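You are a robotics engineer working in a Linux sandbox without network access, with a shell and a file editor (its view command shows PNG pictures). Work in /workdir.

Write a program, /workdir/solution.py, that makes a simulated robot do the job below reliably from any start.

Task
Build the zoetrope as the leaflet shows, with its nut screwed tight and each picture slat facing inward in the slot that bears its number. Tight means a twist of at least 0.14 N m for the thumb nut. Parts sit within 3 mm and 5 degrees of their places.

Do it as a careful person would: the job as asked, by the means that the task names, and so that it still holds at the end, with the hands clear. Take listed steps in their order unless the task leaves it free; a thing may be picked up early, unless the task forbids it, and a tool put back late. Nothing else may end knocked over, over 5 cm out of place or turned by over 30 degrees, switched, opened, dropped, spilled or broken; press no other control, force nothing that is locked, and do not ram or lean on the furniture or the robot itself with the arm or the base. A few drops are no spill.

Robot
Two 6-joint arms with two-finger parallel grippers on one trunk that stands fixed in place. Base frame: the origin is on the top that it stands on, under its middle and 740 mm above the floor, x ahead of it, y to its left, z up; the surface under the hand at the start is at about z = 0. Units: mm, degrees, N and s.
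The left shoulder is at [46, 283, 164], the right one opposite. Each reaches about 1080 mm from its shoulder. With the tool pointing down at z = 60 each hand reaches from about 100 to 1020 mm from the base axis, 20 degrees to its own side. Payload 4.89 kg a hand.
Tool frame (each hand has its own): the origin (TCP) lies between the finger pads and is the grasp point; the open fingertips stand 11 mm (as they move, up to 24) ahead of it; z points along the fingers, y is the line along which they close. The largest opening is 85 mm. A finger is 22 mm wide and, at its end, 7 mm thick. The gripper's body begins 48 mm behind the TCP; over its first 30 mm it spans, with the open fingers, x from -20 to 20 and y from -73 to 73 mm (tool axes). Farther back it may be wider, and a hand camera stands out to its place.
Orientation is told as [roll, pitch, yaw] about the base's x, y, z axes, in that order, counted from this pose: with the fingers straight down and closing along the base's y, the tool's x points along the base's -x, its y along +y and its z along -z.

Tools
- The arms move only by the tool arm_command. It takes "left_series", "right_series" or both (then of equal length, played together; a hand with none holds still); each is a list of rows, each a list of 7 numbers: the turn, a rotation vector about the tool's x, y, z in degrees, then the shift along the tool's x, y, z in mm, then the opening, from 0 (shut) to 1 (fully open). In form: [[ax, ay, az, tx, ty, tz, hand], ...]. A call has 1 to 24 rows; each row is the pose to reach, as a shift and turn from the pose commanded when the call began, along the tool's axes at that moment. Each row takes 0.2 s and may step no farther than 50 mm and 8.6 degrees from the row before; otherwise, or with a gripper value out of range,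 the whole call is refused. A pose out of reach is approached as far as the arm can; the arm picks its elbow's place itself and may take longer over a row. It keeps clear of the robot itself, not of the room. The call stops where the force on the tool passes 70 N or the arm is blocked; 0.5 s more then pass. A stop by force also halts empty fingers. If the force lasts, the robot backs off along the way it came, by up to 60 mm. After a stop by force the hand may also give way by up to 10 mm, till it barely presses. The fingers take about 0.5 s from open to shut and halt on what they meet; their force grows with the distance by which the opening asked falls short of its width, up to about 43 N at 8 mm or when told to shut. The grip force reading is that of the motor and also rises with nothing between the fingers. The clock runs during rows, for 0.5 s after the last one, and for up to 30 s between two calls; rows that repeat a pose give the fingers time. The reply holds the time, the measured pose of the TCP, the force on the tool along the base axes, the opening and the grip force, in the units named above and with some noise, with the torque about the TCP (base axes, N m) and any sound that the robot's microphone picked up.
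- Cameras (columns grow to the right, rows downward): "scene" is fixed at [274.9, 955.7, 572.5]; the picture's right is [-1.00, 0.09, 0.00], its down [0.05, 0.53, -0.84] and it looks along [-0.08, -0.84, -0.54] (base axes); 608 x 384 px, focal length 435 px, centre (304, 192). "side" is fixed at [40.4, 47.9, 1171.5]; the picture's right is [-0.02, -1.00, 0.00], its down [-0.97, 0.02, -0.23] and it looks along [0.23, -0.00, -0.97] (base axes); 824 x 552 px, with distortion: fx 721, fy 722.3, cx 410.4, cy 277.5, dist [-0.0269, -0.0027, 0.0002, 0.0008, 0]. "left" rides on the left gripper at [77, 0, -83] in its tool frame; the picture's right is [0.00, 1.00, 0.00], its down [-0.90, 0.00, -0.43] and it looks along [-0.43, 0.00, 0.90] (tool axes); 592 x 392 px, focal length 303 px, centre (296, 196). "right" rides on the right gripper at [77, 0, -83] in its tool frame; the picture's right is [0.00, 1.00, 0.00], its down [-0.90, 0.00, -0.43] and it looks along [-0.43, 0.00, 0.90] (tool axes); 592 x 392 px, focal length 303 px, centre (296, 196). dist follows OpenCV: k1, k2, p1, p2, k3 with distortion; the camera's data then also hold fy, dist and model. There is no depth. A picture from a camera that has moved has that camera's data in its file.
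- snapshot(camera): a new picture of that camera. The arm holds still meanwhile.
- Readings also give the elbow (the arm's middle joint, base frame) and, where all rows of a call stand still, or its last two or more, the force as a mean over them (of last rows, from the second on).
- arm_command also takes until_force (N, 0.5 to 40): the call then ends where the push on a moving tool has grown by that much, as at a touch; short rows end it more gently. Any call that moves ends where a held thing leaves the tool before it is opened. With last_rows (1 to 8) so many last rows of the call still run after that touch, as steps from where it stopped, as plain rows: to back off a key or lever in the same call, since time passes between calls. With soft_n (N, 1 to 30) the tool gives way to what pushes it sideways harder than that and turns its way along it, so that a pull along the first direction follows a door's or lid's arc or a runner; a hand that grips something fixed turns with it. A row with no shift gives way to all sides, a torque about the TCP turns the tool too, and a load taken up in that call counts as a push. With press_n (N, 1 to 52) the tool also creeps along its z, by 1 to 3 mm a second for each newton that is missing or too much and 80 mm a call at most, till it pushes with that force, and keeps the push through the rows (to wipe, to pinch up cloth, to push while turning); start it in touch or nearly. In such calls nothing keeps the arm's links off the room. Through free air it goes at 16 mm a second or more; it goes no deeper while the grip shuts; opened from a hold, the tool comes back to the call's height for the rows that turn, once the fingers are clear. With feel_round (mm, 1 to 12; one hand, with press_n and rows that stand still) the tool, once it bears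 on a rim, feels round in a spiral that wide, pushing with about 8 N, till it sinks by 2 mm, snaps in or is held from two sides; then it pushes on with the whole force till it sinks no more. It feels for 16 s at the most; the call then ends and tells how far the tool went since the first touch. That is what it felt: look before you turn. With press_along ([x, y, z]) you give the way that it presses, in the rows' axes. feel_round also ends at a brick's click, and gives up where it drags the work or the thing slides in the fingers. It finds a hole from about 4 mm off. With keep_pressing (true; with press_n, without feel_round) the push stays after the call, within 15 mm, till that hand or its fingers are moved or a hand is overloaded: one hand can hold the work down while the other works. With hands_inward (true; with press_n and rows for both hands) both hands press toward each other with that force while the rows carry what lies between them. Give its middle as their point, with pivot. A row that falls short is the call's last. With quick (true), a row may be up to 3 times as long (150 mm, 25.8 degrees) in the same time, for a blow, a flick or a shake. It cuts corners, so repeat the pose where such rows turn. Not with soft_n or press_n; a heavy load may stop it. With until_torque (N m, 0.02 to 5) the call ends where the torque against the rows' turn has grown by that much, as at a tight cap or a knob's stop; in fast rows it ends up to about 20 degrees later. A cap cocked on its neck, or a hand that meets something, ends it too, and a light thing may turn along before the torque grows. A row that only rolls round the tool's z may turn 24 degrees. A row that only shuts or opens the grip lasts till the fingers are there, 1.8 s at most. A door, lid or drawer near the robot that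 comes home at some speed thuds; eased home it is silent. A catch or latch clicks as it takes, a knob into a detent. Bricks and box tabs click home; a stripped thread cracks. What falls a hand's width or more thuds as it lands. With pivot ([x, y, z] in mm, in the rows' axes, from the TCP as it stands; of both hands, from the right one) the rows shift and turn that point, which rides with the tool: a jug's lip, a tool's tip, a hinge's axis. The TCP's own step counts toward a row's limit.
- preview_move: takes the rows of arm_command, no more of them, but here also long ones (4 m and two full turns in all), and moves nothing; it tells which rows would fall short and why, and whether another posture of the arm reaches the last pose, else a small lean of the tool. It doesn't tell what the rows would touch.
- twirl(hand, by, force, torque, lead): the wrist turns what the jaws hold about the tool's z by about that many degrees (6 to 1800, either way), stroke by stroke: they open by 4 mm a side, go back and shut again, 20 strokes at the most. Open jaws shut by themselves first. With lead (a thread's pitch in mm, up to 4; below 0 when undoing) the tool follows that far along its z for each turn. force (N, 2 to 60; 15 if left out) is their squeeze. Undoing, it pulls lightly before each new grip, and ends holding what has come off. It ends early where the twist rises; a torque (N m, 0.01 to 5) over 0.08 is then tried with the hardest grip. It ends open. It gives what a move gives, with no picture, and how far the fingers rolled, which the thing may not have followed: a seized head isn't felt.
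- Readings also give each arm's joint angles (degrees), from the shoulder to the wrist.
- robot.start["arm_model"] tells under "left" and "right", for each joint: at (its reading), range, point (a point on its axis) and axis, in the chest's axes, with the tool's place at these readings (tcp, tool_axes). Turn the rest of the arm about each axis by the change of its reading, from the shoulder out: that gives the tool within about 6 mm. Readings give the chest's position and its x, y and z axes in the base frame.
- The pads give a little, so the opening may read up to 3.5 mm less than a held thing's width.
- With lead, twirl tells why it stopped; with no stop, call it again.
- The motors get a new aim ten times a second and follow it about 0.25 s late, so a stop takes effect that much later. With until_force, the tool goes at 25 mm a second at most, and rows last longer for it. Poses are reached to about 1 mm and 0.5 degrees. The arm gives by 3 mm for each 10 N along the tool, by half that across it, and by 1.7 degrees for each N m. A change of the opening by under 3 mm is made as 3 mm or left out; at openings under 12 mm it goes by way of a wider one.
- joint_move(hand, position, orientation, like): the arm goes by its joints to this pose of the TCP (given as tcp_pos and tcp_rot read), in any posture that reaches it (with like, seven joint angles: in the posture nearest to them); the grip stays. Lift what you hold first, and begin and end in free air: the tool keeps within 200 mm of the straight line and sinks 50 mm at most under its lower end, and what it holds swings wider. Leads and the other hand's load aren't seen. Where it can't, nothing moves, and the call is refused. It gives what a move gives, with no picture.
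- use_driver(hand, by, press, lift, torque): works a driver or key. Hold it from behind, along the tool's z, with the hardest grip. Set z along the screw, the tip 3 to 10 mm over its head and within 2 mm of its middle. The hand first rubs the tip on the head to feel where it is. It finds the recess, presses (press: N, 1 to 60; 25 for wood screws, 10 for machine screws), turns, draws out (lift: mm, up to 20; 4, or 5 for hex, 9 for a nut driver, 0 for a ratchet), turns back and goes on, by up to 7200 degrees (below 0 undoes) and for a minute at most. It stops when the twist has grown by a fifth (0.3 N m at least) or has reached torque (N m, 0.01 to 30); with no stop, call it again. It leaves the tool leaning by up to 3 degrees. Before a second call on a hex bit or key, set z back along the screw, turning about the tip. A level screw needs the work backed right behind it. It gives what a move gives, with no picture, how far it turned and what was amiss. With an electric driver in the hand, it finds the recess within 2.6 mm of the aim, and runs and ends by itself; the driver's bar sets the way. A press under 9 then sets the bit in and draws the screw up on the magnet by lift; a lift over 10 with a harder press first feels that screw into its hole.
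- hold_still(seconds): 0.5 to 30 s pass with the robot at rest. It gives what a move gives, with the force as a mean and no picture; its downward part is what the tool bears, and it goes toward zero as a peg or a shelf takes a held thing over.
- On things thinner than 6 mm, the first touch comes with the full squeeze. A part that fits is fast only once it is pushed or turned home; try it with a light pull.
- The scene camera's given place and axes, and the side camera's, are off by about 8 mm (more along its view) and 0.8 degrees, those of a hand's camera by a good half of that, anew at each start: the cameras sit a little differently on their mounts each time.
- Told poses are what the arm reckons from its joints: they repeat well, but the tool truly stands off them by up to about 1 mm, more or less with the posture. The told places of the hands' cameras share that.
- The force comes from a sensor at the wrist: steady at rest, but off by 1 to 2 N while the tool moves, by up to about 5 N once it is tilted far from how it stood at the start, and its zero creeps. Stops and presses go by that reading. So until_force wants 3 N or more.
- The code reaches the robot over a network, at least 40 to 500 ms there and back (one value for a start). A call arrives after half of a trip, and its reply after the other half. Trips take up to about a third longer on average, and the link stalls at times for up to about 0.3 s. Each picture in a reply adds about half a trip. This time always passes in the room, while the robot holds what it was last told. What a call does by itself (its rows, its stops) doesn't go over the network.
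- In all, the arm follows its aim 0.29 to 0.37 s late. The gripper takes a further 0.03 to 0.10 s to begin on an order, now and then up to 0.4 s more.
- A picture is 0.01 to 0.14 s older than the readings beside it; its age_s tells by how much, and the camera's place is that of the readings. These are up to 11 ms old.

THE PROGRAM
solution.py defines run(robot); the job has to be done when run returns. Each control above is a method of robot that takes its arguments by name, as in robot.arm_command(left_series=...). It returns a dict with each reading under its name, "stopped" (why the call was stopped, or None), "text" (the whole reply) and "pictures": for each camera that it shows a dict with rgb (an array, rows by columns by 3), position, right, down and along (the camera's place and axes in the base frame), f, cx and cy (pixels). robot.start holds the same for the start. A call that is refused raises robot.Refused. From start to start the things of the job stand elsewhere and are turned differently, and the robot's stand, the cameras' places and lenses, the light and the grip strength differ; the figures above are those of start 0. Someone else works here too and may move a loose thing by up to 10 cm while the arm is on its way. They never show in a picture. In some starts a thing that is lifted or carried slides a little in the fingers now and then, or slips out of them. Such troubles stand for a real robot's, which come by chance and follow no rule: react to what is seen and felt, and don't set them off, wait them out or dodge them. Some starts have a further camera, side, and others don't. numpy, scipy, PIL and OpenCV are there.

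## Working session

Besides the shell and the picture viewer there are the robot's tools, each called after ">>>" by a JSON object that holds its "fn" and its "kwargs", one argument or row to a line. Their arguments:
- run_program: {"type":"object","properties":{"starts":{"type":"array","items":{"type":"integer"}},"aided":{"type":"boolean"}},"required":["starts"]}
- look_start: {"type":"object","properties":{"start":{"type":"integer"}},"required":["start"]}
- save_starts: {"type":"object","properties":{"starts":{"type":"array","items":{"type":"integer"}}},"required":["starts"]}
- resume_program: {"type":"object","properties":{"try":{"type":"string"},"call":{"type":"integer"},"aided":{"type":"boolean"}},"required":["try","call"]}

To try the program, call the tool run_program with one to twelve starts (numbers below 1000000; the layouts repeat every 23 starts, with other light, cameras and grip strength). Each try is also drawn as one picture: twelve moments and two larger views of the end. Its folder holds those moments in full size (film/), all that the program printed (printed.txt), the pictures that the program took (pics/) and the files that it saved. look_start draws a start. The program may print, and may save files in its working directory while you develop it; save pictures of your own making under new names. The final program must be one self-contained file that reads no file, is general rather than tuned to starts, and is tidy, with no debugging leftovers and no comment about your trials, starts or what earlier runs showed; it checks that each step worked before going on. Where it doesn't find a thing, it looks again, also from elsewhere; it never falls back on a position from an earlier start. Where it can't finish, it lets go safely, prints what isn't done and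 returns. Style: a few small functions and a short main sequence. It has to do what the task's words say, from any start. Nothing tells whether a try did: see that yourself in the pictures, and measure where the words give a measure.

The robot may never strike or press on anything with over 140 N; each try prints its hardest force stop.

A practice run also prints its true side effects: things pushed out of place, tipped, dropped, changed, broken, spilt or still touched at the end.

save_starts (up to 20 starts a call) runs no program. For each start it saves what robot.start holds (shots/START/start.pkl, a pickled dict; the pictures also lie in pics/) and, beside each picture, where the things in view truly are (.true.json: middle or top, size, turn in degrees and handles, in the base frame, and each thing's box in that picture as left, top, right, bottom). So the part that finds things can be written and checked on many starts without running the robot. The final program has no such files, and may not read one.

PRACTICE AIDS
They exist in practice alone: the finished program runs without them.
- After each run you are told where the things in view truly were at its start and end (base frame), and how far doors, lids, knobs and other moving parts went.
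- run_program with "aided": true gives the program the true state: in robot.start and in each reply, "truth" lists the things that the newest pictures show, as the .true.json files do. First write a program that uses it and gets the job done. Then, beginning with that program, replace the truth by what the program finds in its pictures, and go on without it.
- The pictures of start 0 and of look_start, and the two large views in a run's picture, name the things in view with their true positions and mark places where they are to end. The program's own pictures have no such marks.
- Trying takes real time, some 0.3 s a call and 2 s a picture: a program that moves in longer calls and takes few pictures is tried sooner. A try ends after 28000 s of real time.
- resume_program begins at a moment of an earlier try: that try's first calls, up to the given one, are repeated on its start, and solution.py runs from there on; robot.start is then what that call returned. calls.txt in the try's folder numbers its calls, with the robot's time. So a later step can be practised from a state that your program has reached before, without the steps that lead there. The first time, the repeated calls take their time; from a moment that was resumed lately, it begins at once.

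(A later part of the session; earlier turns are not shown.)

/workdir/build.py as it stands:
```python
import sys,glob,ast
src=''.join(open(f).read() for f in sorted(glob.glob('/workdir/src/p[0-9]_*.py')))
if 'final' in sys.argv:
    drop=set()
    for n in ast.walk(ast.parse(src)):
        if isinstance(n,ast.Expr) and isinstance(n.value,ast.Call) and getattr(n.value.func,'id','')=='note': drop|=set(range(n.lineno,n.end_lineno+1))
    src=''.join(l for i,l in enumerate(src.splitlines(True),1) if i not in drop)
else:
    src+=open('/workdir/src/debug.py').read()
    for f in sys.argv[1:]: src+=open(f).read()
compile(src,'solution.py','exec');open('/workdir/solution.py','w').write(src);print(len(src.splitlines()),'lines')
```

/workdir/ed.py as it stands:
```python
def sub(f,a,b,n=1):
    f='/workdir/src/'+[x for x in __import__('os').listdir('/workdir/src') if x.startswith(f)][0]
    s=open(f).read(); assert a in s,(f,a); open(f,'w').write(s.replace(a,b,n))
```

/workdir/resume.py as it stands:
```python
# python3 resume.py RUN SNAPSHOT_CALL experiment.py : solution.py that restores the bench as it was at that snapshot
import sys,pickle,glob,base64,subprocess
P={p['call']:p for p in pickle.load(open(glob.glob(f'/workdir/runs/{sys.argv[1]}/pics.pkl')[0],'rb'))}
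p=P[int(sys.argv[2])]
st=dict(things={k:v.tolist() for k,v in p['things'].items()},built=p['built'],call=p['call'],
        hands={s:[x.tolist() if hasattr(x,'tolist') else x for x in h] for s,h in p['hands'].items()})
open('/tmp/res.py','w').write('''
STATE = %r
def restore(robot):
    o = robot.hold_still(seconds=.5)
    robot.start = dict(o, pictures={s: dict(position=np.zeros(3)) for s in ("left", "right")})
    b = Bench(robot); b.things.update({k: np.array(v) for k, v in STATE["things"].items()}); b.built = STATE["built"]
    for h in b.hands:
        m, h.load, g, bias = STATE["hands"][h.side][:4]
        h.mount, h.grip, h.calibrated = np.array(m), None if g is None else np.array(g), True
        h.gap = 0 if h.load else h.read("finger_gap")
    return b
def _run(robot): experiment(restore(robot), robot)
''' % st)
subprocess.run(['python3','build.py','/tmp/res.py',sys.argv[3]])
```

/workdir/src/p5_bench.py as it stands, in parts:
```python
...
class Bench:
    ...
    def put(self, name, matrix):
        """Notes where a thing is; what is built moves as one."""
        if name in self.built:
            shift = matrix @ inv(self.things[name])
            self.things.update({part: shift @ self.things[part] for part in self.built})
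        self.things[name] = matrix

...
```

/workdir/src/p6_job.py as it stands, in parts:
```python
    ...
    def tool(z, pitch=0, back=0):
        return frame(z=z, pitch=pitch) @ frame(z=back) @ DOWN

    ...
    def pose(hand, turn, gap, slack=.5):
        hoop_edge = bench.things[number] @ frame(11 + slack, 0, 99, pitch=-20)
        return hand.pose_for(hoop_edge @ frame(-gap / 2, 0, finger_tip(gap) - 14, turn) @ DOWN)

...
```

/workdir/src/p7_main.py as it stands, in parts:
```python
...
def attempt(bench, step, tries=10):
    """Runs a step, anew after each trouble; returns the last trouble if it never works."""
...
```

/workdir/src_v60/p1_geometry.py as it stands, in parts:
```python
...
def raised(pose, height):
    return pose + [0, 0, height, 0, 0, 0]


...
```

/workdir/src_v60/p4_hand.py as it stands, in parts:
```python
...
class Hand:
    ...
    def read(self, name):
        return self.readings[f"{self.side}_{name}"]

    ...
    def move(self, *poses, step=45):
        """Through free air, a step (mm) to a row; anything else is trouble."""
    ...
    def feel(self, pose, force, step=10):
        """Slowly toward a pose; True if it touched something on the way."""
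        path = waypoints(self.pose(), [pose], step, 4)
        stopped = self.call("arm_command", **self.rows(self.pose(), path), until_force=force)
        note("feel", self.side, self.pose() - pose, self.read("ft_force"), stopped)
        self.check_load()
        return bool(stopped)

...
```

```bash
cd /workdir; sed -n '/STEP the drum/,$p' runs/066_start254/log.txt | grep -v "pic \|get a view\|preview\|unreach" | cut -c1-260 | head -70; for s in 212 215 218 253 255 256 257 258 259 260 261; do echo $s $(grep -h "TROUBLE" runs/066_start$s/log.txt | cut -c1-90 | tr '\n' ';'); done
```

```text
103 #129 STEP the drum
108 #134 chose take the nut right [156.0 12.8 24.5 135.0 0.00 0.00] cost 4.94 room 15.2
114 #140 measure nut right <[150.6 14.8 0.00 0.00 0.00 0.00]> support 0.66 moved 5.80
119 #145 feel right [0.12 0.17 -0.10 0.00 0.00 -0.10] [-0.30 -0.40 -0.10] None
119 #145 before closing [150.7 15.0 24.4 135.0 0.00 -0.10] [-0.30 -0.40 -0.10]
121 #146 closed nut 29.6 34.0 [-0.70 -0.40 0.50]
133 #159 measure foot left <[292.2 63.5 0.00 0.00 0.00 0.00]> support 0.88 moved 0.09
133 #169 chose take the drum left [262.9 455.7 33.0 -60.0 35.0 0.00] cost 7.11 room 18.2
139 #175 measure drum left <[256.6 463.4 0.00 -29.8 0.00 0.00]> support 0.99 moved 4.29
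139 #185 chose take the drum left [259.6 458.4 33.0 -59.8 35.0 -0.00] cost 7.15 room 16.3
141 #190 measure drum left <[256.6 463.4 0.00 -29.8 0.00 0.00]> support 0.99 moved 0.09
145 #194 feel left [-0.50 -0.22 0.20 -0.08 -0.10 -0.20] [0.30 -0.70 -0.30] None
145 #194 before closing [259.0 458.1 33.2 -59.9 34.9 -0.20] [0.30 -0.70 -0.30]
147 #195 closed drum 27.9 34.8 [-1.30 -2.10 0.30]
148 #200 chose put the drum on left [295.2 58.3 97.1 -60.0 35.0 -0.00] cost 0.77 room 40.8
153 #204 grip drum <[-14.1 -0.00 30.5 144.8 29.8 160.7]> seen <[-14.1 -0.16 30.3 145.0 29.5 160.9]> 0.98
156 #206 feel left [0.08 -0.05 0.33 -0.01 -0.02 0.12] [-0.70 -1.00 -2.00] None
156 #206 lower drum [0 0] short 0.33
158 #207 feel left [-0.20 0.10 4.00 0.00 0.00 0.00] [-0.70 -1.10 -3.20] stopped in row 1 (left hand): the force on the tool changed by as much as was asked; the commanded pose now lies on the row's line, as far along as the tool got
160 #209 STEP the nut
165 #215 chose put the nut on right [292.0 63.5 122.3 -0.00 0.00 0.00] cost 2.55 room 93.4
170 #219 measure drum right <[293.3 63.6 64.0 -30.1 0.00 0.00]> support 0.91 moved 1.10
173 #221 feel right [-0.31 -0.26 6.00 -0.10 0.20 0.10] [0.00 0.10 2.10] stopped in row 3 (right hand): the force on the tool changed by as much as was asked; the commanded pose now lies on the row's line, as far along as the tool got
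190 #222 reply arm_command [the right tool went since the first touch: [-0.5, -0.3, -1.3]]
190 #222 nut felt [0 0] [-0.91 -0.56 -1.70 0.50 0.10 -0.20]
191 #225 TROUBLE Trouble('the right arm fell short of its aim') [0 0]
194 #226 feel right [-0.20 0.60 6.40 0.00 -0.10 0.20] [-1.20 0.20 -17.5] None
194 #229 chose put the nut on right [293.1 63.6 122.3 -0.00 0.00 0.00] cost 2.57 room 93.5
196 #233 measure drum right <[289.9 67.7 64.0 -43.1 0.00 0.00]> support 0.10 moved 5.33
205 #242 measure drum left <[330.8 26.9 64.0 -47.5 0.00 0.00]> support 0.02 moved 52.5
208 #248 spot drum left <[70.0 411.9 64.0 0.00 0.00 0.00]> 0.30
212 #255 spot drum right <[475.0 -43.0 64.0 0.00 0.00 0.00]> 0.37
218 #263 spot drum left <[270.0 -292.9 64.0 0.00 0.00 0.00]> 0.65
222 #269 measure drum left <[236.9 -325.7 64.0 7.54 0.00 0.00]> support 0.05 moved 46.6
228 #275 spot drum left <[70.0 407.1 64.0 0.00 0.00 0.00]> 0.29
231 #282 spot drum right <[475.0 -2.96 64.0 0.00 0.00 0.00]> 0.41
237 #290 spot drum left <[270.0 -292.5 64.0 0.00 0.00 0.00]> 0.66
241 #296 measure drum left <[236.3 -326.6 64.0 11.7 0.00 0.00]> support 0.06 moved 47.9
246 #302 spot drum left <[530.0 -18.2 64.0 0.00 0.00 0.00]> 0.29
251 #310 spot drum right <[460.0 -333.2 64.0 0.00 0.00 0.00]> 0.40
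257 #318 spot drum left <[270.0 -292.6 64.0 0.00 0.00 0.00]> 0.66
257 #320 TROUBLE Trouble("the drum can't be made out") [0 0]
261 #326 chose put the nut on right [269.8 -292.6 122.3 -0.00 0.00 0.00] cost 0.04 room 55.9
265 #330 measure drum right <[268.6 -294.1 64.0 -17.6 0.00 0.00]> support 0.14 moved 2.01
267 #335 measure drum right <[245.0 -270.1 64.0 0.29 0.00 0.00]> support 0.08 moved 33.7
270 #341 spot drum right <[480.0 -331.5 64.0 0.00 0.00 0.00]> 0.45
276 #350 spot drum left <[455.0 -42.3 64.0 0.00 0.00 0.00]> 0.30
282 #358 spot drum right <[270.0 -297.7 64.0 0.00 0.00 0.00]> 0.66
286 #364 measure drum right <[277.5 -261.1 64.0 -7.60 0.00 0.00]> support 0.07 moved 37.3
290 #370 spot drum right <[470.0 -322.1 64.0 0.00 0.00 0.00]> 0.41
295 #377 spot drum left <[530.0 -8.37 64.0 0.00 0.00 0.00]> 0.30
301 #385 spot drum right <[270.0 -301.8 64.0 0.00 0.00 0.00]> 0.65
304 #389 reply arm_command [heard: thud stopped in row 8 (right hand): the held thing left the tool; the commanded pose is now the measured one]
304 #391 TROUBLE Trouble('the nut slipped out of the fingers') [0 0]
307 #397 spot nut right <[224.0 -492.2 0.00 0.00 0.00 0.00]> 0.88
309 #477 chose take the nut right [231.4 -487.9 27.0 30.0 30.0 -0.00] cost 119.2 room 3.59
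320 #483 measure nut right <[223.0 -475.2 0.00 0.00 0.00 0.00]> support 0.28 moved 17.1
325 #489 spot nut right <[224.0 -489.3 0.00 0.00 0.00 0.00]> 0.88
330 #495 measure nut right <[223.8 -473.8 0.00 0.00 0.00 0.00]> support 0.28 moved 15.6
334 #501 spot nut right <[224.0 -492.6 0.00 0.00 0.00 0.00]> 0.91
340 #507 measure nut right <[222.8 -474.9 0.00 0.00 0.00 0.00]> support 0.25 moved 17.7
345 #513 spot nut right <[224.0 -492.3 0.00 0.00 0.00 0.00]> 0.90
345 #515 TROUBLE Trouble("the nut can't be made out") [0 0]
347 #520 spot nut right <[224.0 -492.6 0.00 0.00 0.00 0.00]> 0.86
349 #600 chose take the nut right [231.4 -488.4 27.0 30.0 30.0 -0.00] cost 118.5 room 3.79
360 #606 measure nut right <[223.4 -476.9 0.00 0.00 0.00 0.00]> support 0.28 moved 15.8
364 #612 spot nut right <[224.0 -492.8 0.00 0.00 0.00 0.00]> 0.84
370 #618 measure nut right <[224.0 -476.4 0.00 0.00 0.00 0.00]> support 0.25 moved 16.4
374 #624 spot nut right <[224.0 -491.2 0.00 0.00 0.00 0.00]> 0.86
380 #630 measure nut right <[224.5 -476.3 0.00 0.00 0.00 0.00]> support 0.28 moved 14.9
212
215
218
253
255
256 89 #115 TROUBLE Trouble('the fingers missed the collar') [0 0];
257 448 #330 TROUBLE Trouble('the slat slipped out of the fingers') [0 0];452 #340 TROUBLE Trouble('slat 11 is not in its rack') [0 0];794 #665 TROUBLE Trouble('the slat slipped out of the fingers') [0 0];798 #675 TROUBLE Trouble('slat 8 is not in its rack') [0 0];
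258 1027 #806 TROUBLE Trouble('the fingers met something on their way to the hoop') [0 0];
259
260
261
```

```bash
cd /workdir; export OMP_NUM_THREADS=1; python3 - <<'E'
from ed import sub
sub('p6','''        if "two sides" in str(felt):
            hand.load = None
            bench.put("nut", hand.tool() @ hand.grip)
            return bench.built.append("nut")
        hand.move(raised(hand.pose(), 10))
        confirm''','''        if "two sides" in str(felt) or holds_fast(hand):
            hand.load = None
            bench.put("nut", hand.tool() @ hand.grip)
            return bench.built.append("nut")
        confirm''')
sub('p6','''def start_nut(bench):''','''def holds_fast(hand):
    """Pulls at the nut, too lightly to lift the foot; a loose one comes clear of the spindle."""
    return hand.feel(raised(hand.pose(), 14), 12, step=1)


def start_nut(bench):''')
sub('p6','''    if hand.feel(raised(hand.pose(), 25), 10, step=2):''','''    if holds_fast(hand):''')
E
cat > exp4.py <<'E'
def experiment(bench, robot):
    hand = bench.right
    print(hand.read("ft_force"), holds_fast(hand), hand.pose().round(1), hand.read("ft_force"))
    hand.load = None; bench.put("nut", hand.tool() @ hand.grip); bench.built.append("nut")
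    print(attempt(bench, mount_nut, 2))
E
python3 resume.py 066_start254 219 exp4.py
```

```text
1651 lines
```

>>> {"fn": "resume_program", "kwargs": {
  "try": "066_start254",
  "call": 222,
  "aided": false
}}

```text
start 254: the program ran to its end; ended at 373 s after 8 calls; force stops 0; side effects: none; picture: runs/067_start254/film.png
truly, at the start (base frame, mm): zoetrope foot middle [293.0, 63.0, 50.0], turned -102.0 degrees; steel collar middle [106.0, 98.0, 7.0], turned -120.0 degrees; slotted drum middle [257.0, 464.0, 13.0], turned -120.0 degrees; picture slat middle [265.0, -96.0, 53.0], turned -90.0 degrees; picture slat middle [170.0, 216.0, 53.0], turned -90.0 degrees; picture slat middle [360.0, 216.0, 53.0], turned -90.0 degrees; picture slat middle [170.0, -96.0, 53.0], turned -90.0 degrees; picture slat middle [265.0, 216.0, 53.0], turned -90.0 degrees; picture slat middle [360.0, -96.0, 53.0], turned -90.0 degrees; picture slat middle [170.0, 280.0, 53.0], turned -90.0 degrees; picture slat middle [265.0, -160.0, 53.0], turned -90.0 degrees; picture slat middle [360.0, -160.0, 53.0], turned -90.0 degrees; picture slat middle [265.0, 280.0, 53.0], turned -90.0 degrees; picture slat middle [170.0, -160.0, 53.0], turned -90.0 degrees; picture slat middle [360.0, 280.0, 53.0], turned -90.0 degrees; red hoop middle [266.0, -344.0, 10.0], turned -92.0 degrees
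truly, at the end (base frame, mm): zoetrope foot middle [291.0, 61.0, 50.0], turned -102.0 degrees; steel collar middle [291.0, 61.0, 57.0], turned -121.0 degrees; slotted drum middle [291.0, 61.0, 77.0], turned -120.0 degrees; picture slat middle [265.0, -96.0, 53.0], turned -90.0 degrees; picture slat middle [170.0, 216.0, 53.0], turned -90.0 degrees; picture slat middle [360.0, 216.0, 53.0], turned -90.0 degrees; picture slat middle [170.0, -96.0, 53.0], turned -90.0 degrees; picture slat middle [265.0, 216.0, 53.0], turned -90.0 degrees; picture slat middle [360.0, -96.0, 53.0], turned -90.0 degrees; picture slat middle [170.0, 280.0, 53.0], turned -90.0 degrees; picture slat middle [265.0, -160.0, 53.0], turned -90.0 degrees; picture slat middle [360.0, -160.0, 53.0], turned -90.0 degrees; picture slat middle [265.0, 280.0, 53.0], turned -90.0 degrees; picture slat middle [170.0, -160.0, 53.0], turned -90.0 degrees; picture slat middle [360.0, 280.0, 53.0], turned -90.0 degrees; red hoop middle [266.0, -344.0, 10.0], turned -92.0 degrees
[1.4, -0.1, 7.9] True [ 2.918e+02  6.230e+01  1.208e+02  4.000e-01  2.000e-01 -3.000e-01] [-1.5, -0.6, -0.6]
None
```

```bash
cd /workdir; python3 build.py; cp -r src src_v68
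```

```text
1634 lines
```

>>> {"fn": "run_program", "kwargs": {
  "starts": [276,277,278,279,280,281,282,283,284,285,286,287],
  "aided": false
}}

```text
start 276: the program ran to its end; ended at 1244 s after 938 calls; force stops 0; side effects: none; picture: runs/068_start276/film.png
truly, at the start (base frame, mm): zoetrope foot middle [294.0, 30.0, 50.0], turned -105.0 degrees; steel collar middle [145.0, 112.0, 7.0], turned -75.0 degrees; slotted drum middle [313.0, 429.0, 13.0], turned -96.0 degrees; picture slat middle [265.0, -96.0, 53.0], turned -90.0 degrees; picture slat middle [170.0, 216.0, 53.0], turned -90.0 degrees; picture slat middle [360.0, 216.0, 53.0], turned -90.0 degrees; picture slat middle [170.0, -96.0, 53.0], turned -90.0 degrees; picture slat middle [265.0, 216.0, 53.0], turned -90.0 degrees; picture slat middle [360.0, -96.0, 53.0], turned -90.0 degrees; picture slat middle [170.0, 280.0, 53.0], turned -90.0 degrees; picture slat middle [265.0, -160.0, 53.0], turned -90.0 degrees; picture slat middle [360.0, -160.0, 53.0], turned -90.0 degrees; picture slat middle [265.0, 280.0, 53.0], turned -90.0 degrees; picture slat middle [170.0, -160.0, 53.0], turned -90.0 degrees; picture slat middle [360.0, 280.0, 53.0], turned -90.0 degrees; red hoop middle [286.0, -341.0, 10.0], turned -62.0 degrees
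truly, at the end (base frame, mm): zoetrope foot middle [294.0, 30.0, 50.0], turned -106.0 degrees; steel collar middle [294.0, 29.0, 57.0], turned -75.0 degrees; slotted drum middle [294.0, 30.0, 77.0], turned -105.0 degrees; picture slat middle [378.0, 7.0, 118.0], turned -105.0 degrees; picture slat middle [355.0, -31.0, 118.0], turned -135.0 degrees; picture slat middle [316.0, -54.0, 118.0], turned -166.0 degrees; picture slat middle [272.0, -53.0, 118.0], turned 165.0 degrees; picture slat middle [234.0, -30.0, 118.0], turned 135.0 degrees; picture slat middle [212.0, 8.0, 118.0], turned 105.0 degrees; picture slat middle [211.0, 53.0, 118.0], turned 75.0 degrees; picture slat middle [234.0, 91.0, 118.0], turned 45.0 degrees; picture slat middle [273.0, 113.0, 118.0], turned 15.0 degrees; picture slat middle [317.0, 113.0, 118.0], turned -16.0 degrees; picture slat middle [356.0, 90.0, 118.0], turned -45.0 degrees; picture slat middle [378.0, 52.0, 118.0], turned -76.0 degrees; red hoop middle [296.0, 31.0, 159.0], turned -62.0 degrees

start 277: the program ran to its end; ended at 1162 s after 970 calls; force stops 0; side effects: none; picture: runs/068_start277/film.png
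truly, at the start (base frame, mm): zoetrope foot middle [293.0, 63.0, 50.0], turned -102.0 degrees; steel collar middle [106.0, 98.0, 7.0], turned -120.0 degrees; slotted drum middle [257.0, 464.0, 13.0], turned -120.0 degrees; picture slat middle [265.0, -96.0, 53.0], turned -90.0 degrees; picture slat middle [170.0, 216.0, 53.0], turned -90.0 degrees; picture slat middle [360.0, 216.0, 53.0], turned -90.0 degrees; picture slat middle [170.0, -96.0, 53.0], turned -90.0 degrees; picture slat middle [265.0, 216.0, 53.0], turned -90.0 degrees; picture slat middle [360.0, -96.0, 53.0], turned -90.0 degrees; picture slat middle [170.0, 280.0, 53.0], turned -90.0 degrees; picture slat middle [265.0, -160.0, 53.0], turned -90.0 degrees; picture slat middle [360.0, -160.0, 53.0], turned -90.0 degrees; picture slat middle [265.0, 280.0, 53.0], turned -90.0 degrees; picture slat middle [170.0, -160.0, 53.0], turned -90.0 degrees; picture slat middle [360.0, 280.0, 53.0], turned -90.0 degrees; red hoop middle [266.0, -344.0, 10.0], turned -92.0 degrees
truly, at the end (base frame, mm): zoetrope foot middle [292.0, 62.0, 50.0], turned -102.0 degrees; slotted drum middle [293.0, 62.0, 77.0], turned -121.0 degrees; picture slat middle [367.0, 18.0, 118.0], turned -121.0 degrees; picture slat middle [335.0, -12.0, 118.0], turned -151.0 degrees; picture slat middle [292.0, -24.0, 118.0], turned 179.0 degrees; picture slat middle [249.0, -11.0, 118.0], turned 149.0 degrees; picture slat middle [217.0, 20.0, 118.0], turned 119.0 degrees; picture slat middle [207.0, 63.0, 118.0], turned 89.0 degrees; picture slat middle [219.0, 106.0, 118.0], turned 59.0 degrees; picture slat middle [251.0, 138.0, 118.0], turned 29.0 degrees; picture slat middle [294.0, 148.0, 118.0], turned -1.0 degrees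; picture slat middle [337.0, 136.0, 118.0], turned -31.0 degrees; picture slat middle [368.0, 104.0, 118.0], turned -61.0 degrees; picture slat middle [378.0, 61.0, 118.0], turned -91.0 degrees; red hoop middle [293.0, 61.0, 159.0], turned -92.0 degrees; thumb nut middle [292.0, 62.0, 100.0], turned -126.0 degrees

start 278: the program ran to its end; ended at 1205 s after 920 calls; force stops 0; side effects: none; picture: runs/068_start278/film.png
truly, at the start (base frame, mm): zoetrope foot middle [358.0, 108.0, 50.0], turned -90.0 degrees; steel collar middle [205.0, 120.0, 7.0], turned -103.0 degrees; slotted drum middle [275.0, 488.0, 13.0], turned -104.0 degrees; picture slat middle [315.0, -46.0, 53.0], turned -90.0 degrees; picture slat middle [220.0, 266.0, 53.0], turned -90.0 degrees; picture slat middle [410.0, 266.0, 53.0], turned -90.0 degrees; picture slat middle [220.0, -46.0, 53.0], turned -90.0 degrees; picture slat middle [315.0, 266.0, 53.0], turned -90.0 degrees; picture slat middle [410.0, -46.0, 53.0], turned -90.0 degrees; picture slat middle [220.0, 330.0, 53.0], turned -90.0 degrees; picture slat middle [315.0, -110.0, 53.0], turned -90.0 degrees; picture slat middle [410.0, -110.0, 53.0], turned -90.0 degrees; picture slat middle [315.0, 330.0, 53.0], turned -90.0 degrees; picture slat middle [220.0, -110.0, 53.0], turned -90.0 degrees; picture slat middle [410.0, 330.0, 53.0], turned -90.0 degrees; red hoop middle [231.0, -279.0, 10.0], turned -88.0 degrees
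truly, at the end (base frame, mm): zoetrope foot middle [358.0, 108.0, 50.0], turned -90.0 degrees; steel collar middle [358.0, 108.0, 57.0], turned -103.0 degrees; slotted drum middle [358.0, 108.0, 77.0], turned -106.0 degrees; picture slat middle [441.0, 85.0, 118.0], turned -106.0 degrees; picture slat middle [419.0, 46.0, 118.0], turned -136.0 degrees; picture slat middle [379.0, 25.0, 118.0], turned -166.0 degrees; picture slat middle [335.0, 25.0, 118.0], turned 164.0 degrees; picture slat middle [296.0, 48.0, 118.0], turned 134.0 degrees; picture slat middle [275.0, 86.0, 118.0], turned 104.0 degrees; picture slat middle [275.0, 131.0, 118.0], turned 74.0 degrees; picture slat middle [297.0, 169.0, 118.0], turned 44.0 degrees; picture slat middle [337.0, 191.0, 118.0], turned 14.0 degrees; picture slat middle [381.0, 190.0, 118.0], turned -16.0 degrees; picture slat middle [420.0, 168.0, 118.0], turned -46.0 degrees; picture slat middle [442.0, 129.0, 118.0], turned -76.0 degrees; red hoop middle [359.0, 108.0, 159.0], turned -103.0 degrees

start 279: the program ran to its end; ended at 1190 s after 980 calls; force stops 0; side effects: none; picture: runs/068_start279/film.png
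truly, at the start (base frame, mm): zoetrope foot middle [322.0, 113.0, 50.0], turned -85.0 degrees; steel collar middle [191.0, 178.0, 7.0], turned -70.0 degrees; slotted drum middle [275.0, 469.0, 13.0], turned -88.0 degrees; picture slat middle [315.0, -46.0, 53.0], turned -90.0 degrees; picture slat middle [220.0, 266.0, 53.0], turned -90.0 degrees; picture slat middle [410.0, 266.0, 53.0], turned -90.0 degrees; picture slat middle [220.0, -46.0, 53.0], turned -90.0 degrees; picture slat middle [315.0, 266.0, 53.0], turned -90.0 degrees; picture slat middle [410.0, -46.0, 53.0], turned -90.0 degrees; picture slat middle [220.0, 330.0, 53.0], turned -90.0 degrees; picture slat middle [315.0, -110.0, 53.0], turned -90.0 degrees; picture slat middle [410.0, -110.0, 53.0], turned -90.0 degrees; picture slat middle [315.0, 330.0, 53.0], turned -90.0 degrees; picture slat middle [220.0, -110.0, 53.0], turned -90.0 degrees; picture slat middle [410.0, 330.0, 53.0], turned -90.0 degrees; red hoop middle [203.0, -257.0, 10.0], turned -89.0 degrees
truly, at the end (base frame, mm): zoetrope foot middle [322.0, 112.0, 50.0], turned -85.0 degrees; steel collar middle [322.0, 112.0, 57.0], turned -68.0 degrees; slotted drum middle [322.0, 112.0, 77.0], turned -89.0 degrees; picture slat middle [408.0, 113.0, 118.0], turned -89.0 degrees; picture slat middle [397.0, 70.0, 118.0], turned -119.0 degrees; picture slat middle [365.0, 38.0, 118.0], turned -149.0 degrees; picture slat middle [322.0, 26.0, 118.0], turned -179.0 degrees; picture slat middle [280.0, 38.0, 118.0], turned 151.0 degrees; picture slat middle [249.0, 69.0, 118.0], turned 121.0 degrees; picture slat middle [236.0, 112.0, 118.0], turned 91.0 degrees; picture slat middle [247.0, 154.0, 118.0], turned 60.0 degrees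; picture slat middle [278.0, 187.0, 118.0], turned 31.0 degrees; picture slat middle [321.0, 198.0, 118.0], turned 1.0 degrees; picture slat middle [364.0, 187.0, 118.0], turned -29.0 degrees; picture slat middle [396.0, 156.0, 118.0], turned -59.0 degrees; red hoop middle [322.0, 112.0, 159.0], turned -84.0 degrees

start 280: the program ran to its end; ended at 1669 s after 1311 calls; force stops 0; side effects: none; picture: runs/068_start280/film.png
truly, at the start (base frame, mm): zoetrope foot middle [342.0, 132.0, 50.0], turned -81.0 degrees; steel collar middle [164.0, 91.0, 7.0], turned -91.0 degrees; slotted drum middle [258.0, 490.0, 13.0], turned -96.0 degrees; picture slat middle [315.0, -46.0, 53.0], turned -90.0 degrees; picture slat middle [220.0, 266.0, 53.0], turned -90.0 degrees; picture slat middle [410.0, 266.0, 53.0], turned -90.0 degrees; picture slat middle [220.0, -46.0, 53.0], turned -90.0 degrees; picture slat middle [315.0, 266.0, 53.0], turned -90.0 degrees; picture slat middle [410.0, -46.0, 53.0], turned -90.0 degrees; picture slat middle [220.0, 330.0, 53.0], turned -90.0 degrees; picture slat middle [315.0, -110.0, 53.0], turned -90.0 degrees; picture slat middle [410.0, -110.0, 53.0], turned -90.0 degrees; picture slat middle [315.0, 330.0, 53.0], turned -90.0 degrees; picture slat middle [220.0, -110.0, 53.0], turned -90.0 degrees; picture slat middle [410.0, 330.0, 53.0], turned -90.0 degrees; red hoop middle [353.0, -303.0, 10.0], turned -102.0 degrees
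truly, at the end (base frame, mm): zoetrope foot middle [392.0, 64.0, 50.0], turned -82.0 degrees; steel collar middle [392.0, 64.0, 57.0], turned -91.0 degrees; slotted drum middle [392.0, 64.0, 77.0], turned -76.0 degrees; picture slat middle [475.0, 86.0, 118.0], turned -75.0 degrees; picture slat middle [475.0, 41.0, 118.0], turned -106.0 degrees; picture slat middle [452.0, 2.0, 118.0], turned -136.0 degrees; picture slat middle [413.0, -19.0, 118.0], turned -166.0 degrees; picture slat middle [368.0, -18.0, 118.0], turned 164.0 degrees; picture slat middle [331.0, 4.0, 118.0], turned 134.0 degrees; picture slat middle [309.0, 43.0, 118.0], turned 104.0 degrees; picture slat middle [310.0, 88.0, 118.0], turned 74.0 degrees; picture slat middle [332.0, 126.0, 118.0], turned 44.0 degrees; picture slat middle [371.0, 147.0, 118.0], turned 14.0 degrees; picture slat middle [416.0, 147.0, 118.0], turned -16.0 degrees; picture slat middle [454.0, 124.0, 118.0], turned -46.0 degrees; red hoop middle [392.0, 64.0, 159.0], turned -102.0 degrees

start 281: the program ran to its end; ended at 1440 s after 933 calls; force stops 0; side effects: none; picture: runs/068_start281/film.png
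truly, at the start (base frame, mm): zoetrope foot middle [331.0, 78.0, 50.0], turned -99.0 degrees; steel collar middle [140.0, 112.0, 7.0], turned -86.0 degrees; slotted drum middle [421.0, 515.0, 13.0], turned -94.0 degrees; picture slat middle [315.0, -46.0, 53.0], turned -90.0 degrees; picture slat middle [220.0, 266.0, 53.0], turned -90.0 degrees; picture slat middle [410.0, 266.0, 53.0], turned -90.0 degrees; picture slat middle [220.0, -46.0, 53.0], turned -90.0 degrees; picture slat middle [315.0, 266.0, 53.0], turned -90.0 degrees; picture slat middle [410.0, -46.0, 53.0], turned -90.0 degrees; picture slat middle [220.0, 330.0, 53.0], turned -90.0 degrees; picture slat middle [315.0, -110.0, 53.0], turned -90.0 degrees; picture slat middle [410.0, -110.0, 53.0], turned -90.0 degrees; picture slat middle [315.0, 330.0, 53.0], turned -90.0 degrees; picture slat middle [220.0, -110.0, 53.0], turned -90.0 degrees; picture slat middle [410.0, 330.0, 53.0], turned -90.0 degrees; red hoop middle [237.0, -264.0, 10.0], turned -101.0 degrees
truly, at the end (base frame, mm): zoetrope foot middle [331.0, 78.0, 50.0], turned -99.0 degrees; steel collar middle [331.0, 77.0, 57.0], turned -86.0 degrees; slotted drum middle [331.0, 77.0, 77.0], turned -89.0 degrees; picture slat middle [416.0, 79.0, 118.0], turned -89.0 degrees; picture slat middle [406.0, 35.0, 118.0], turned -119.0 degrees; picture slat middle [375.0, 4.0, 118.0], turned -149.0 degrees; picture slat middle [333.0, -9.0, 118.0], turned -179.0 degrees; picture slat middle [289.0, 2.0, 118.0], turned 151.0 degrees; picture slat middle [257.0, 33.0, 118.0], turned 121.0 degrees; picture slat middle [245.0, 76.0, 118.0], turned 91.0 degrees; picture slat middle [256.0, 119.0, 118.0], turned 61.0 degrees; picture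 slat middle [286.0, 152.0, 118.0], turned 31.0 degrees; picture slat middle [330.0, 163.0, 118.0], turned 1.0 degrees; picture slat middle [373.0, 152.0, 118.0], turned -29.0 degrees; picture slat middle [405.0, 122.0, 118.0], turned -59.0 degrees; red hoop middle [331.0, 77.0, 159.0], turned -101.0 degrees

start 282: the program ran to its end; ended at 1136 s after 955 calls; force stops 0; side effects: none; picture: runs/068_start282/film.png
truly, at the start (base frame, mm): zoetrope foot middle [296.0, 66.0, 50.0], turned -72.0 degrees; steel collar middle [128.0, 89.0, 7.0], turned -79.0 degrees; slotted drum middle [276.0, 429.0, 13.0], turned -94.0 degrees; picture slat middle [265.0, -96.0, 53.0], turned -90.0 degrees; picture slat middle [170.0, 216.0, 53.0], turned -90.0 degrees; picture slat middle [360.0, 216.0, 53.0], turned -90.0 degrees; picture slat middle [170.0, -96.0, 53.0], turned -90.0 degrees; picture slat middle [265.0, 216.0, 53.0], turned -90.0 degrees; picture slat middle [360.0, -96.0, 53.0], turned -90.0 degrees; picture slat middle [170.0, 280.0, 53.0], turned -90.0 degrees; picture slat middle [265.0, -160.0, 53.0], turned -90.0 degrees; picture slat middle [360.0, -160.0, 53.0], turned -90.0 degrees; picture slat middle [265.0, 280.0, 53.0], turned -90.0 degrees; picture slat middle [170.0, -160.0, 53.0], turned -90.0 degrees; picture slat middle [360.0, 280.0, 53.0], turned -90.0 degrees; red hoop middle [317.0, -342.0, 10.0], turned -125.0 degrees
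truly, at the end (base frame, mm): zoetrope foot middle [296.0, 65.0, 50.0], turned -72.0 degrees; steel collar middle [296.0, 65.0, 57.0], turned -79.0 degrees; slotted drum middle [296.0, 65.0, 77.0], turned -91.0 degrees; picture slat middle [381.0, 64.0, 118.0], turned -91.0 degrees; picture slat middle [370.0, 21.0, 118.0], turned -121.0 degrees; picture slat middle [338.0, -10.0, 118.0], turned -151.0 degrees; picture slat middle [295.0, -21.0, 118.0], turned 179.0 degrees; picture slat middle [252.0, -9.0, 118.0], turned 149.0 degrees; picture slat middle [222.0, 23.0, 118.0], turned 119.0 degrees; picture slat middle [210.0, 66.0, 118.0], turned 89.0 degrees; picture slat middle [222.0, 108.0, 118.0], turned 59.0 degrees; picture slat middle [253.0, 140.0, 118.0], turned 29.0 degrees; picture slat middle [296.0, 150.0, 118.0], turned -1.0 degrees; picture slat middle [340.0, 139.0, 118.0], turned -31.0 degrees; picture slat middle [370.0, 107.0, 118.0], turned -61.0 degrees; red hoop middle [297.0, 65.0, 159.0], turned -125.0 degrees

start 283: the program ran to its end; ended at 1111 s after 947 calls; force stops 0; side effects: none; picture: runs/068_start283/film.png
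truly, at the start (base frame, mm): zoetrope foot middle [337.0, 130.0, 50.0], turned -104.0 degrees; steel collar middle [165.0, 145.0, 7.0], turned -56.0 degrees; slotted drum middle [260.0, 462.0, 13.0], turned -90.0 degrees; picture slat middle [315.0, -46.0, 53.0], turned -90.0 degrees; picture slat middle [220.0, 266.0, 53.0], turned -90.0 degrees; picture slat middle [410.0, 266.0, 53.0], turned -90.0 degrees; picture slat middle [220.0, -46.0, 53.0], turned -90.0 degrees; picture slat middle [315.0, 266.0, 53.0], turned -90.0 degrees; picture slat middle [410.0, -46.0, 53.0], turned -90.0 degrees; picture slat middle [220.0, 330.0, 53.0], turned -90.0 degrees; picture slat middle [315.0, -110.0, 53.0], turned -90.0 degrees; picture slat middle [410.0, -110.0, 53.0], turned -90.0 degrees; picture slat middle [315.0, 330.0, 53.0], turned -90.0 degrees; picture slat middle [220.0, -110.0, 53.0], turned -90.0 degrees; picture slat middle [410.0, 330.0, 53.0], turned -90.0 degrees; red hoop middle [373.0, -289.0, 10.0], turned -125.0 degrees
truly, at the end (base frame, mm): zoetrope foot middle [336.0, 130.0, 50.0], turned -104.0 degrees; steel collar middle [337.0, 130.0, 57.0], turned -59.0 degrees; slotted drum middle [337.0, 130.0, 77.0], turned -90.0 degrees; picture slat middle [423.0, 130.0, 118.0], turned -90.0 degrees; picture slat middle [411.0, 87.0, 118.0], turned -120.0 degrees; picture slat middle [379.0, 55.0, 118.0], turned -150.0 degrees; picture slat middle [336.0, 44.0, 118.0], turned 180.0 degrees; picture slat middle [294.0, 56.0, 118.0], turned 150.0 degrees; picture slat middle [262.0, 87.0, 118.0], turned 120.0 degrees; picture slat middle [251.0, 130.0, 118.0], turned 90.0 degrees; picture slat middle [262.0, 173.0, 118.0], turned 60.0 degrees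; picture slat middle [294.0, 204.0, 118.0], turned 30.0 degrees; picture slat middle [337.0, 217.0, 118.0], turned 0.0 degrees; picture slat middle [380.0, 204.0, 118.0], turned -30.0 degrees; picture slat middle [411.0, 173.0, 118.0], turned -60.0 degrees; red hoop middle [335.0, 131.0, 159.0], turned -126.0 degrees

start 284: the program ran to its end; ended at 1309 s after 1072 calls; force stops 0; side effects: none; picture: runs/068_start284/film.png
truly, at the start (base frame, mm): zoetrope foot middle [354.0, 140.0, 50.0], turned -103.0 degrees; steel collar middle [183.0, 82.0, 7.0], turned -92.0 degrees; slotted drum middle [275.0, 514.0, 13.0], turned -106.0 degrees; picture slat middle [315.0, -46.0, 53.0], turned -90.0 degrees; picture slat middle [220.0, 266.0, 53.0], turned -90.0 degrees; picture slat middle [410.0, 266.0, 53.0], turned -90.0 degrees; picture slat middle [220.0, -46.0, 53.0], turned -90.0 degrees; picture slat middle [315.0, 266.0, 53.0], turned -90.0 degrees; picture slat middle [410.0, -46.0, 53.0], turned -90.0 degrees; picture slat middle [220.0, 330.0, 53.0], turned -90.0 degrees; picture slat middle [315.0, -110.0, 53.0], turned -90.0 degrees; picture slat middle [410.0, -110.0, 53.0], turned -90.0 degrees; picture slat middle [315.0, 330.0, 53.0], turned -90.0 degrees; picture slat middle [220.0, -110.0, 53.0], turned -90.0 degrees; picture slat middle [410.0, 330.0, 53.0], turned -90.0 degrees; red hoop middle [318.0, -291.0, 10.0], turned -101.0 degrees
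truly, at the end (base frame, mm): zoetrope foot middle [354.0, 139.0, 50.0], turned -103.0 degrees; steel collar middle [354.0, 139.0, 57.0], turned -91.0 degrees; slotted drum middle [354.0, 139.0, 77.0], turned -105.0 degrees; picture slat middle [437.0, 118.0, 118.0], turned -105.0 degrees; picture slat middle [415.0, 78.0, 118.0], turned -134.0 degrees; picture slat middle [376.0, 56.0, 118.0], turned -165.0 degrees; picture slat middle [332.0, 56.0, 118.0], turned 165.0 degrees; picture slat middle [293.0, 78.0, 118.0], turned 135.0 degrees; picture slat middle [271.0, 117.0, 118.0], turned 105.0 degrees; picture slat middle [271.0, 161.0, 118.0], turned 75.0 degrees; picture slat middle [293.0, 200.0, 118.0], turned 46.0 degrees; picture slat middle [331.0, 222.0, 118.0], turned 15.0 degrees; picture slat middle [376.0, 222.0, 118.0], turned -14.0 degrees; picture slat middle [414.0, 200.0, 118.0], turned -45.0 degrees; picture slat middle [436.0, 162.0, 118.0], turned -75.0 degrees; red hoop middle [353.0, 139.0, 159.0], turned -100.0 degrees

start 285: the program ran to its end; ended at 911 s after 835 calls; force stops 0; side effects: none; picture: runs/068_start285/film.png
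truly, at the start (base frame, mm): zoetrope foot middle [306.0, 37.0, 50.0], turned -110.0 degrees; steel collar middle [132.0, 89.0, 7.0], turned -62.0 degrees; slotted drum middle [287.0, 459.0, 13.0], turned -110.0 degrees; picture slat middle [265.0, -96.0, 53.0], turned -90.0 degrees; picture slat middle [170.0, 216.0, 53.0], turned -90.0 degrees; picture slat middle [360.0, 216.0, 53.0], turned -90.0 degrees; picture slat middle [170.0, -96.0, 53.0], turned -90.0 degrees; picture slat middle [265.0, 216.0, 53.0], turned -90.0 degrees; picture slat middle [360.0, -96.0, 53.0], turned -90.0 degrees; picture slat middle [170.0, 280.0, 53.0], turned -90.0 degrees; picture slat middle [265.0, -160.0, 53.0], turned -90.0 degrees; picture slat middle [360.0, -160.0, 53.0], turned -90.0 degrees; picture slat middle [265.0, 280.0, 53.0], turned -90.0 degrees; picture slat middle [170.0, -160.0, 53.0], turned -90.0 degrees; picture slat middle [360.0, 280.0, 53.0], turned -90.0 degrees; red hoop middle [276.0, -360.0, 10.0], turned -113.0 degrees
truly, at the end (base frame, mm): zoetrope foot middle [306.0, 37.0, 50.0], turned -110.0 degrees; steel collar middle [109.0, 60.0, 18.0], turned -42.0 degrees; slotted drum middle [287.0, 459.0, 13.0], turned -110.0 degrees; picture slat middle [265.0, -96.0, 53.0], turned -90.0 degrees; picture slat middle [170.0, 216.0, 53.0], turned -90.0 degrees; picture slat middle [360.0, 216.0, 53.0], turned -90.0 degrees; picture slat middle [170.0, -96.0, 53.0], turned -90.0 degrees; picture slat middle [265.0, 216.0, 53.0], turned -90.0 degrees; picture slat middle [360.0, -96.0, 53.0], turned -90.0 degrees; picture slat middle [170.0, 280.0, 53.0], turned -90.0 degrees; picture slat middle [265.0, -160.0, 53.0], turned -90.0 degrees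; picture slat middle [360.0, -160.0, 53.0], turned -90.0 degrees; picture slat middle [265.0, 280.0, 53.0], turned -90.0 degrees; picture slat middle [170.0, -160.0, 53.0], turned -90.0 degrees; picture slat middle [360.0, 280.0, 53.0], turned -90.0 degrees; red hoop middle [276.0, -360.0, 10.0], turned -113.0 degrees
Stopped because the collar is nowhere to be seen. Not done: the collar, the drum, the nut, tuning the cameras, slat 10, slat 11, slat 12, slat 1, slat 2, slat 3, slat 4, slat 5, slat 6, slat 7, slat 8, slat 9, the hoop, standing the slats upright

start 286: the program ran to its end; ended at 1229 s after 927 calls; force stops 0; side effects: none; picture: runs/068_start286/film.png
truly, at the start (base frame, mm): zoetrope foot middle [338.0, 120.0, 50.0], turned -103.0 degrees; steel collar middle [185.0, 156.0, 7.0], turned -115.0 degrees; slotted drum middle [242.0, 505.0, 13.0], turned -98.0 degrees; picture slat middle [315.0, -46.0, 53.0], turned -90.0 degrees; picture slat middle [220.0, 266.0, 53.0], turned -90.0 degrees; picture slat middle [410.0, 266.0, 53.0], turned -90.0 degrees; picture slat middle [220.0, -46.0, 53.0], turned -90.0 degrees; picture slat middle [315.0, 266.0, 53.0], turned -90.0 degrees; picture slat middle [410.0, -46.0, 53.0], turned -90.0 degrees; picture slat middle [220.0, 330.0, 53.0], turned -90.0 degrees; picture slat middle [315.0, -110.0, 53.0], turned -90.0 degrees; picture slat middle [410.0, -110.0, 53.0], turned -90.0 degrees; picture slat middle [315.0, 330.0, 53.0], turned -90.0 degrees; picture slat middle [220.0, -110.0, 53.0], turned -90.0 degrees; picture slat middle [410.0, 330.0, 53.0], turned -90.0 degrees; red hoop middle [348.0, -289.0, 10.0], turned -94.0 degrees
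truly, at the end (base frame, mm): zoetrope foot middle [338.0, 119.0, 50.0], turned -103.0 degrees; steel collar middle [338.0, 119.0, 57.0], turned -119.0 degrees; slotted drum middle [338.0, 119.0, 77.0], turned -90.0 degrees; picture slat middle [423.0, 119.0, 118.0], turned -90.0 degrees; picture slat middle [411.0, 76.0, 118.0], turned -120.0 degrees; picture slat middle [380.0, 44.0, 118.0], turned -150.0 degrees; picture slat middle [337.0, 33.0, 118.0], turned 180.0 degrees; picture slat middle [294.0, 45.0, 118.0], turned 149.0 degrees; picture slat middle [262.0, 76.0, 118.0], turned 120.0 degrees; picture slat middle [252.0, 120.0, 118.0], turned 90.0 degrees; picture slat middle [263.0, 162.0, 118.0], turned 60.0 degrees; picture slat middle [295.0, 194.0, 118.0], turned 30.0 degrees; picture slat middle [338.0, 205.0, 118.0], turned 0.0 degrees; picture slat middle [381.0, 193.0, 118.0], turned -30.0 degrees; picture slat middle [412.0, 162.0, 118.0], turned -60.0 degrees; red hoop middle [337.0, 119.0, 159.0], turned -94.0 degrees

start 287: the program ran to its end; ended at 1129 s after 889 calls; force stops 0; side effects: none; picture: runs/068_start287/film.png
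truly, at the start (base frame, mm): zoetrope foot middle [362.0, 127.0, 50.0], turned -114.0 degrees; steel collar middle [166.0, 101.0, 7.0], turned -119.0 degrees; slotted drum middle [363.0, 516.0, 13.0], turned -78.0 degrees; picture slat middle [315.0, -46.0, 53.0], turned -90.0 degrees; picture slat middle [220.0, 266.0, 53.0], turned -90.0 degrees; picture slat middle [410.0, 266.0, 53.0], turned -90.0 degrees; picture slat middle [220.0, -46.0, 53.0], turned -90.0 degrees; picture slat middle [315.0, 266.0, 53.0], turned -90.0 degrees; picture slat middle [410.0, -46.0, 53.0], turned -90.0 degrees; picture slat middle [220.0, 330.0, 53.0], turned -90.0 degrees; picture slat middle [315.0, -110.0, 53.0], turned -90.0 degrees; picture slat middle [410.0, -110.0, 53.0], turned -90.0 degrees; picture slat middle [315.0, 330.0, 53.0], turned -90.0 degrees; picture slat middle [220.0, -110.0, 53.0], turned -90.0 degrees; picture slat middle [410.0, 330.0, 53.0], turned -90.0 degrees; red hoop middle [234.0, -305.0, 10.0], turned -98.0 degrees
truly, at the end (base frame, mm): zoetrope foot middle [362.0, 126.0, 50.0], turned -114.0 degrees; steel collar middle [362.0, 126.0, 57.0], turned -119.0 degrees; slotted drum middle [362.0, 126.0, 77.0], turned -76.0 degrees; picture slat middle [445.0, 147.0, 118.0], turned -76.0 degrees; picture slat middle [445.0, 102.0, 118.0], turned -106.0 degrees; picture slat middle [421.0, 64.0, 118.0], turned -136.0 degrees; picture slat middle [382.0, 44.0, 118.0], turned -166.0 degrees; picture slat middle [338.0, 43.0, 118.0], turned 164.0 degrees; picture slat middle [300.0, 67.0, 118.0], turned 134.0 degrees; picture slat middle [279.0, 106.0, 118.0], turned 104.0 degrees; picture slat middle [280.0, 151.0, 118.0], turned 74.0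 degrees; picture slat middle [303.0, 189.0, 118.0], turned 44.0 degrees; picture slat middle [341.0, 210.0, 118.0], turned 14.0 degrees; picture slat middle [386.0, 210.0, 118.0], turned -16.0 degrees; picture slat middle [424.0, 186.0, 118.0], turned -46.0 degrees; red hoop middle [362.0, 127.0, 159.0], turned -98.0 degrees
```

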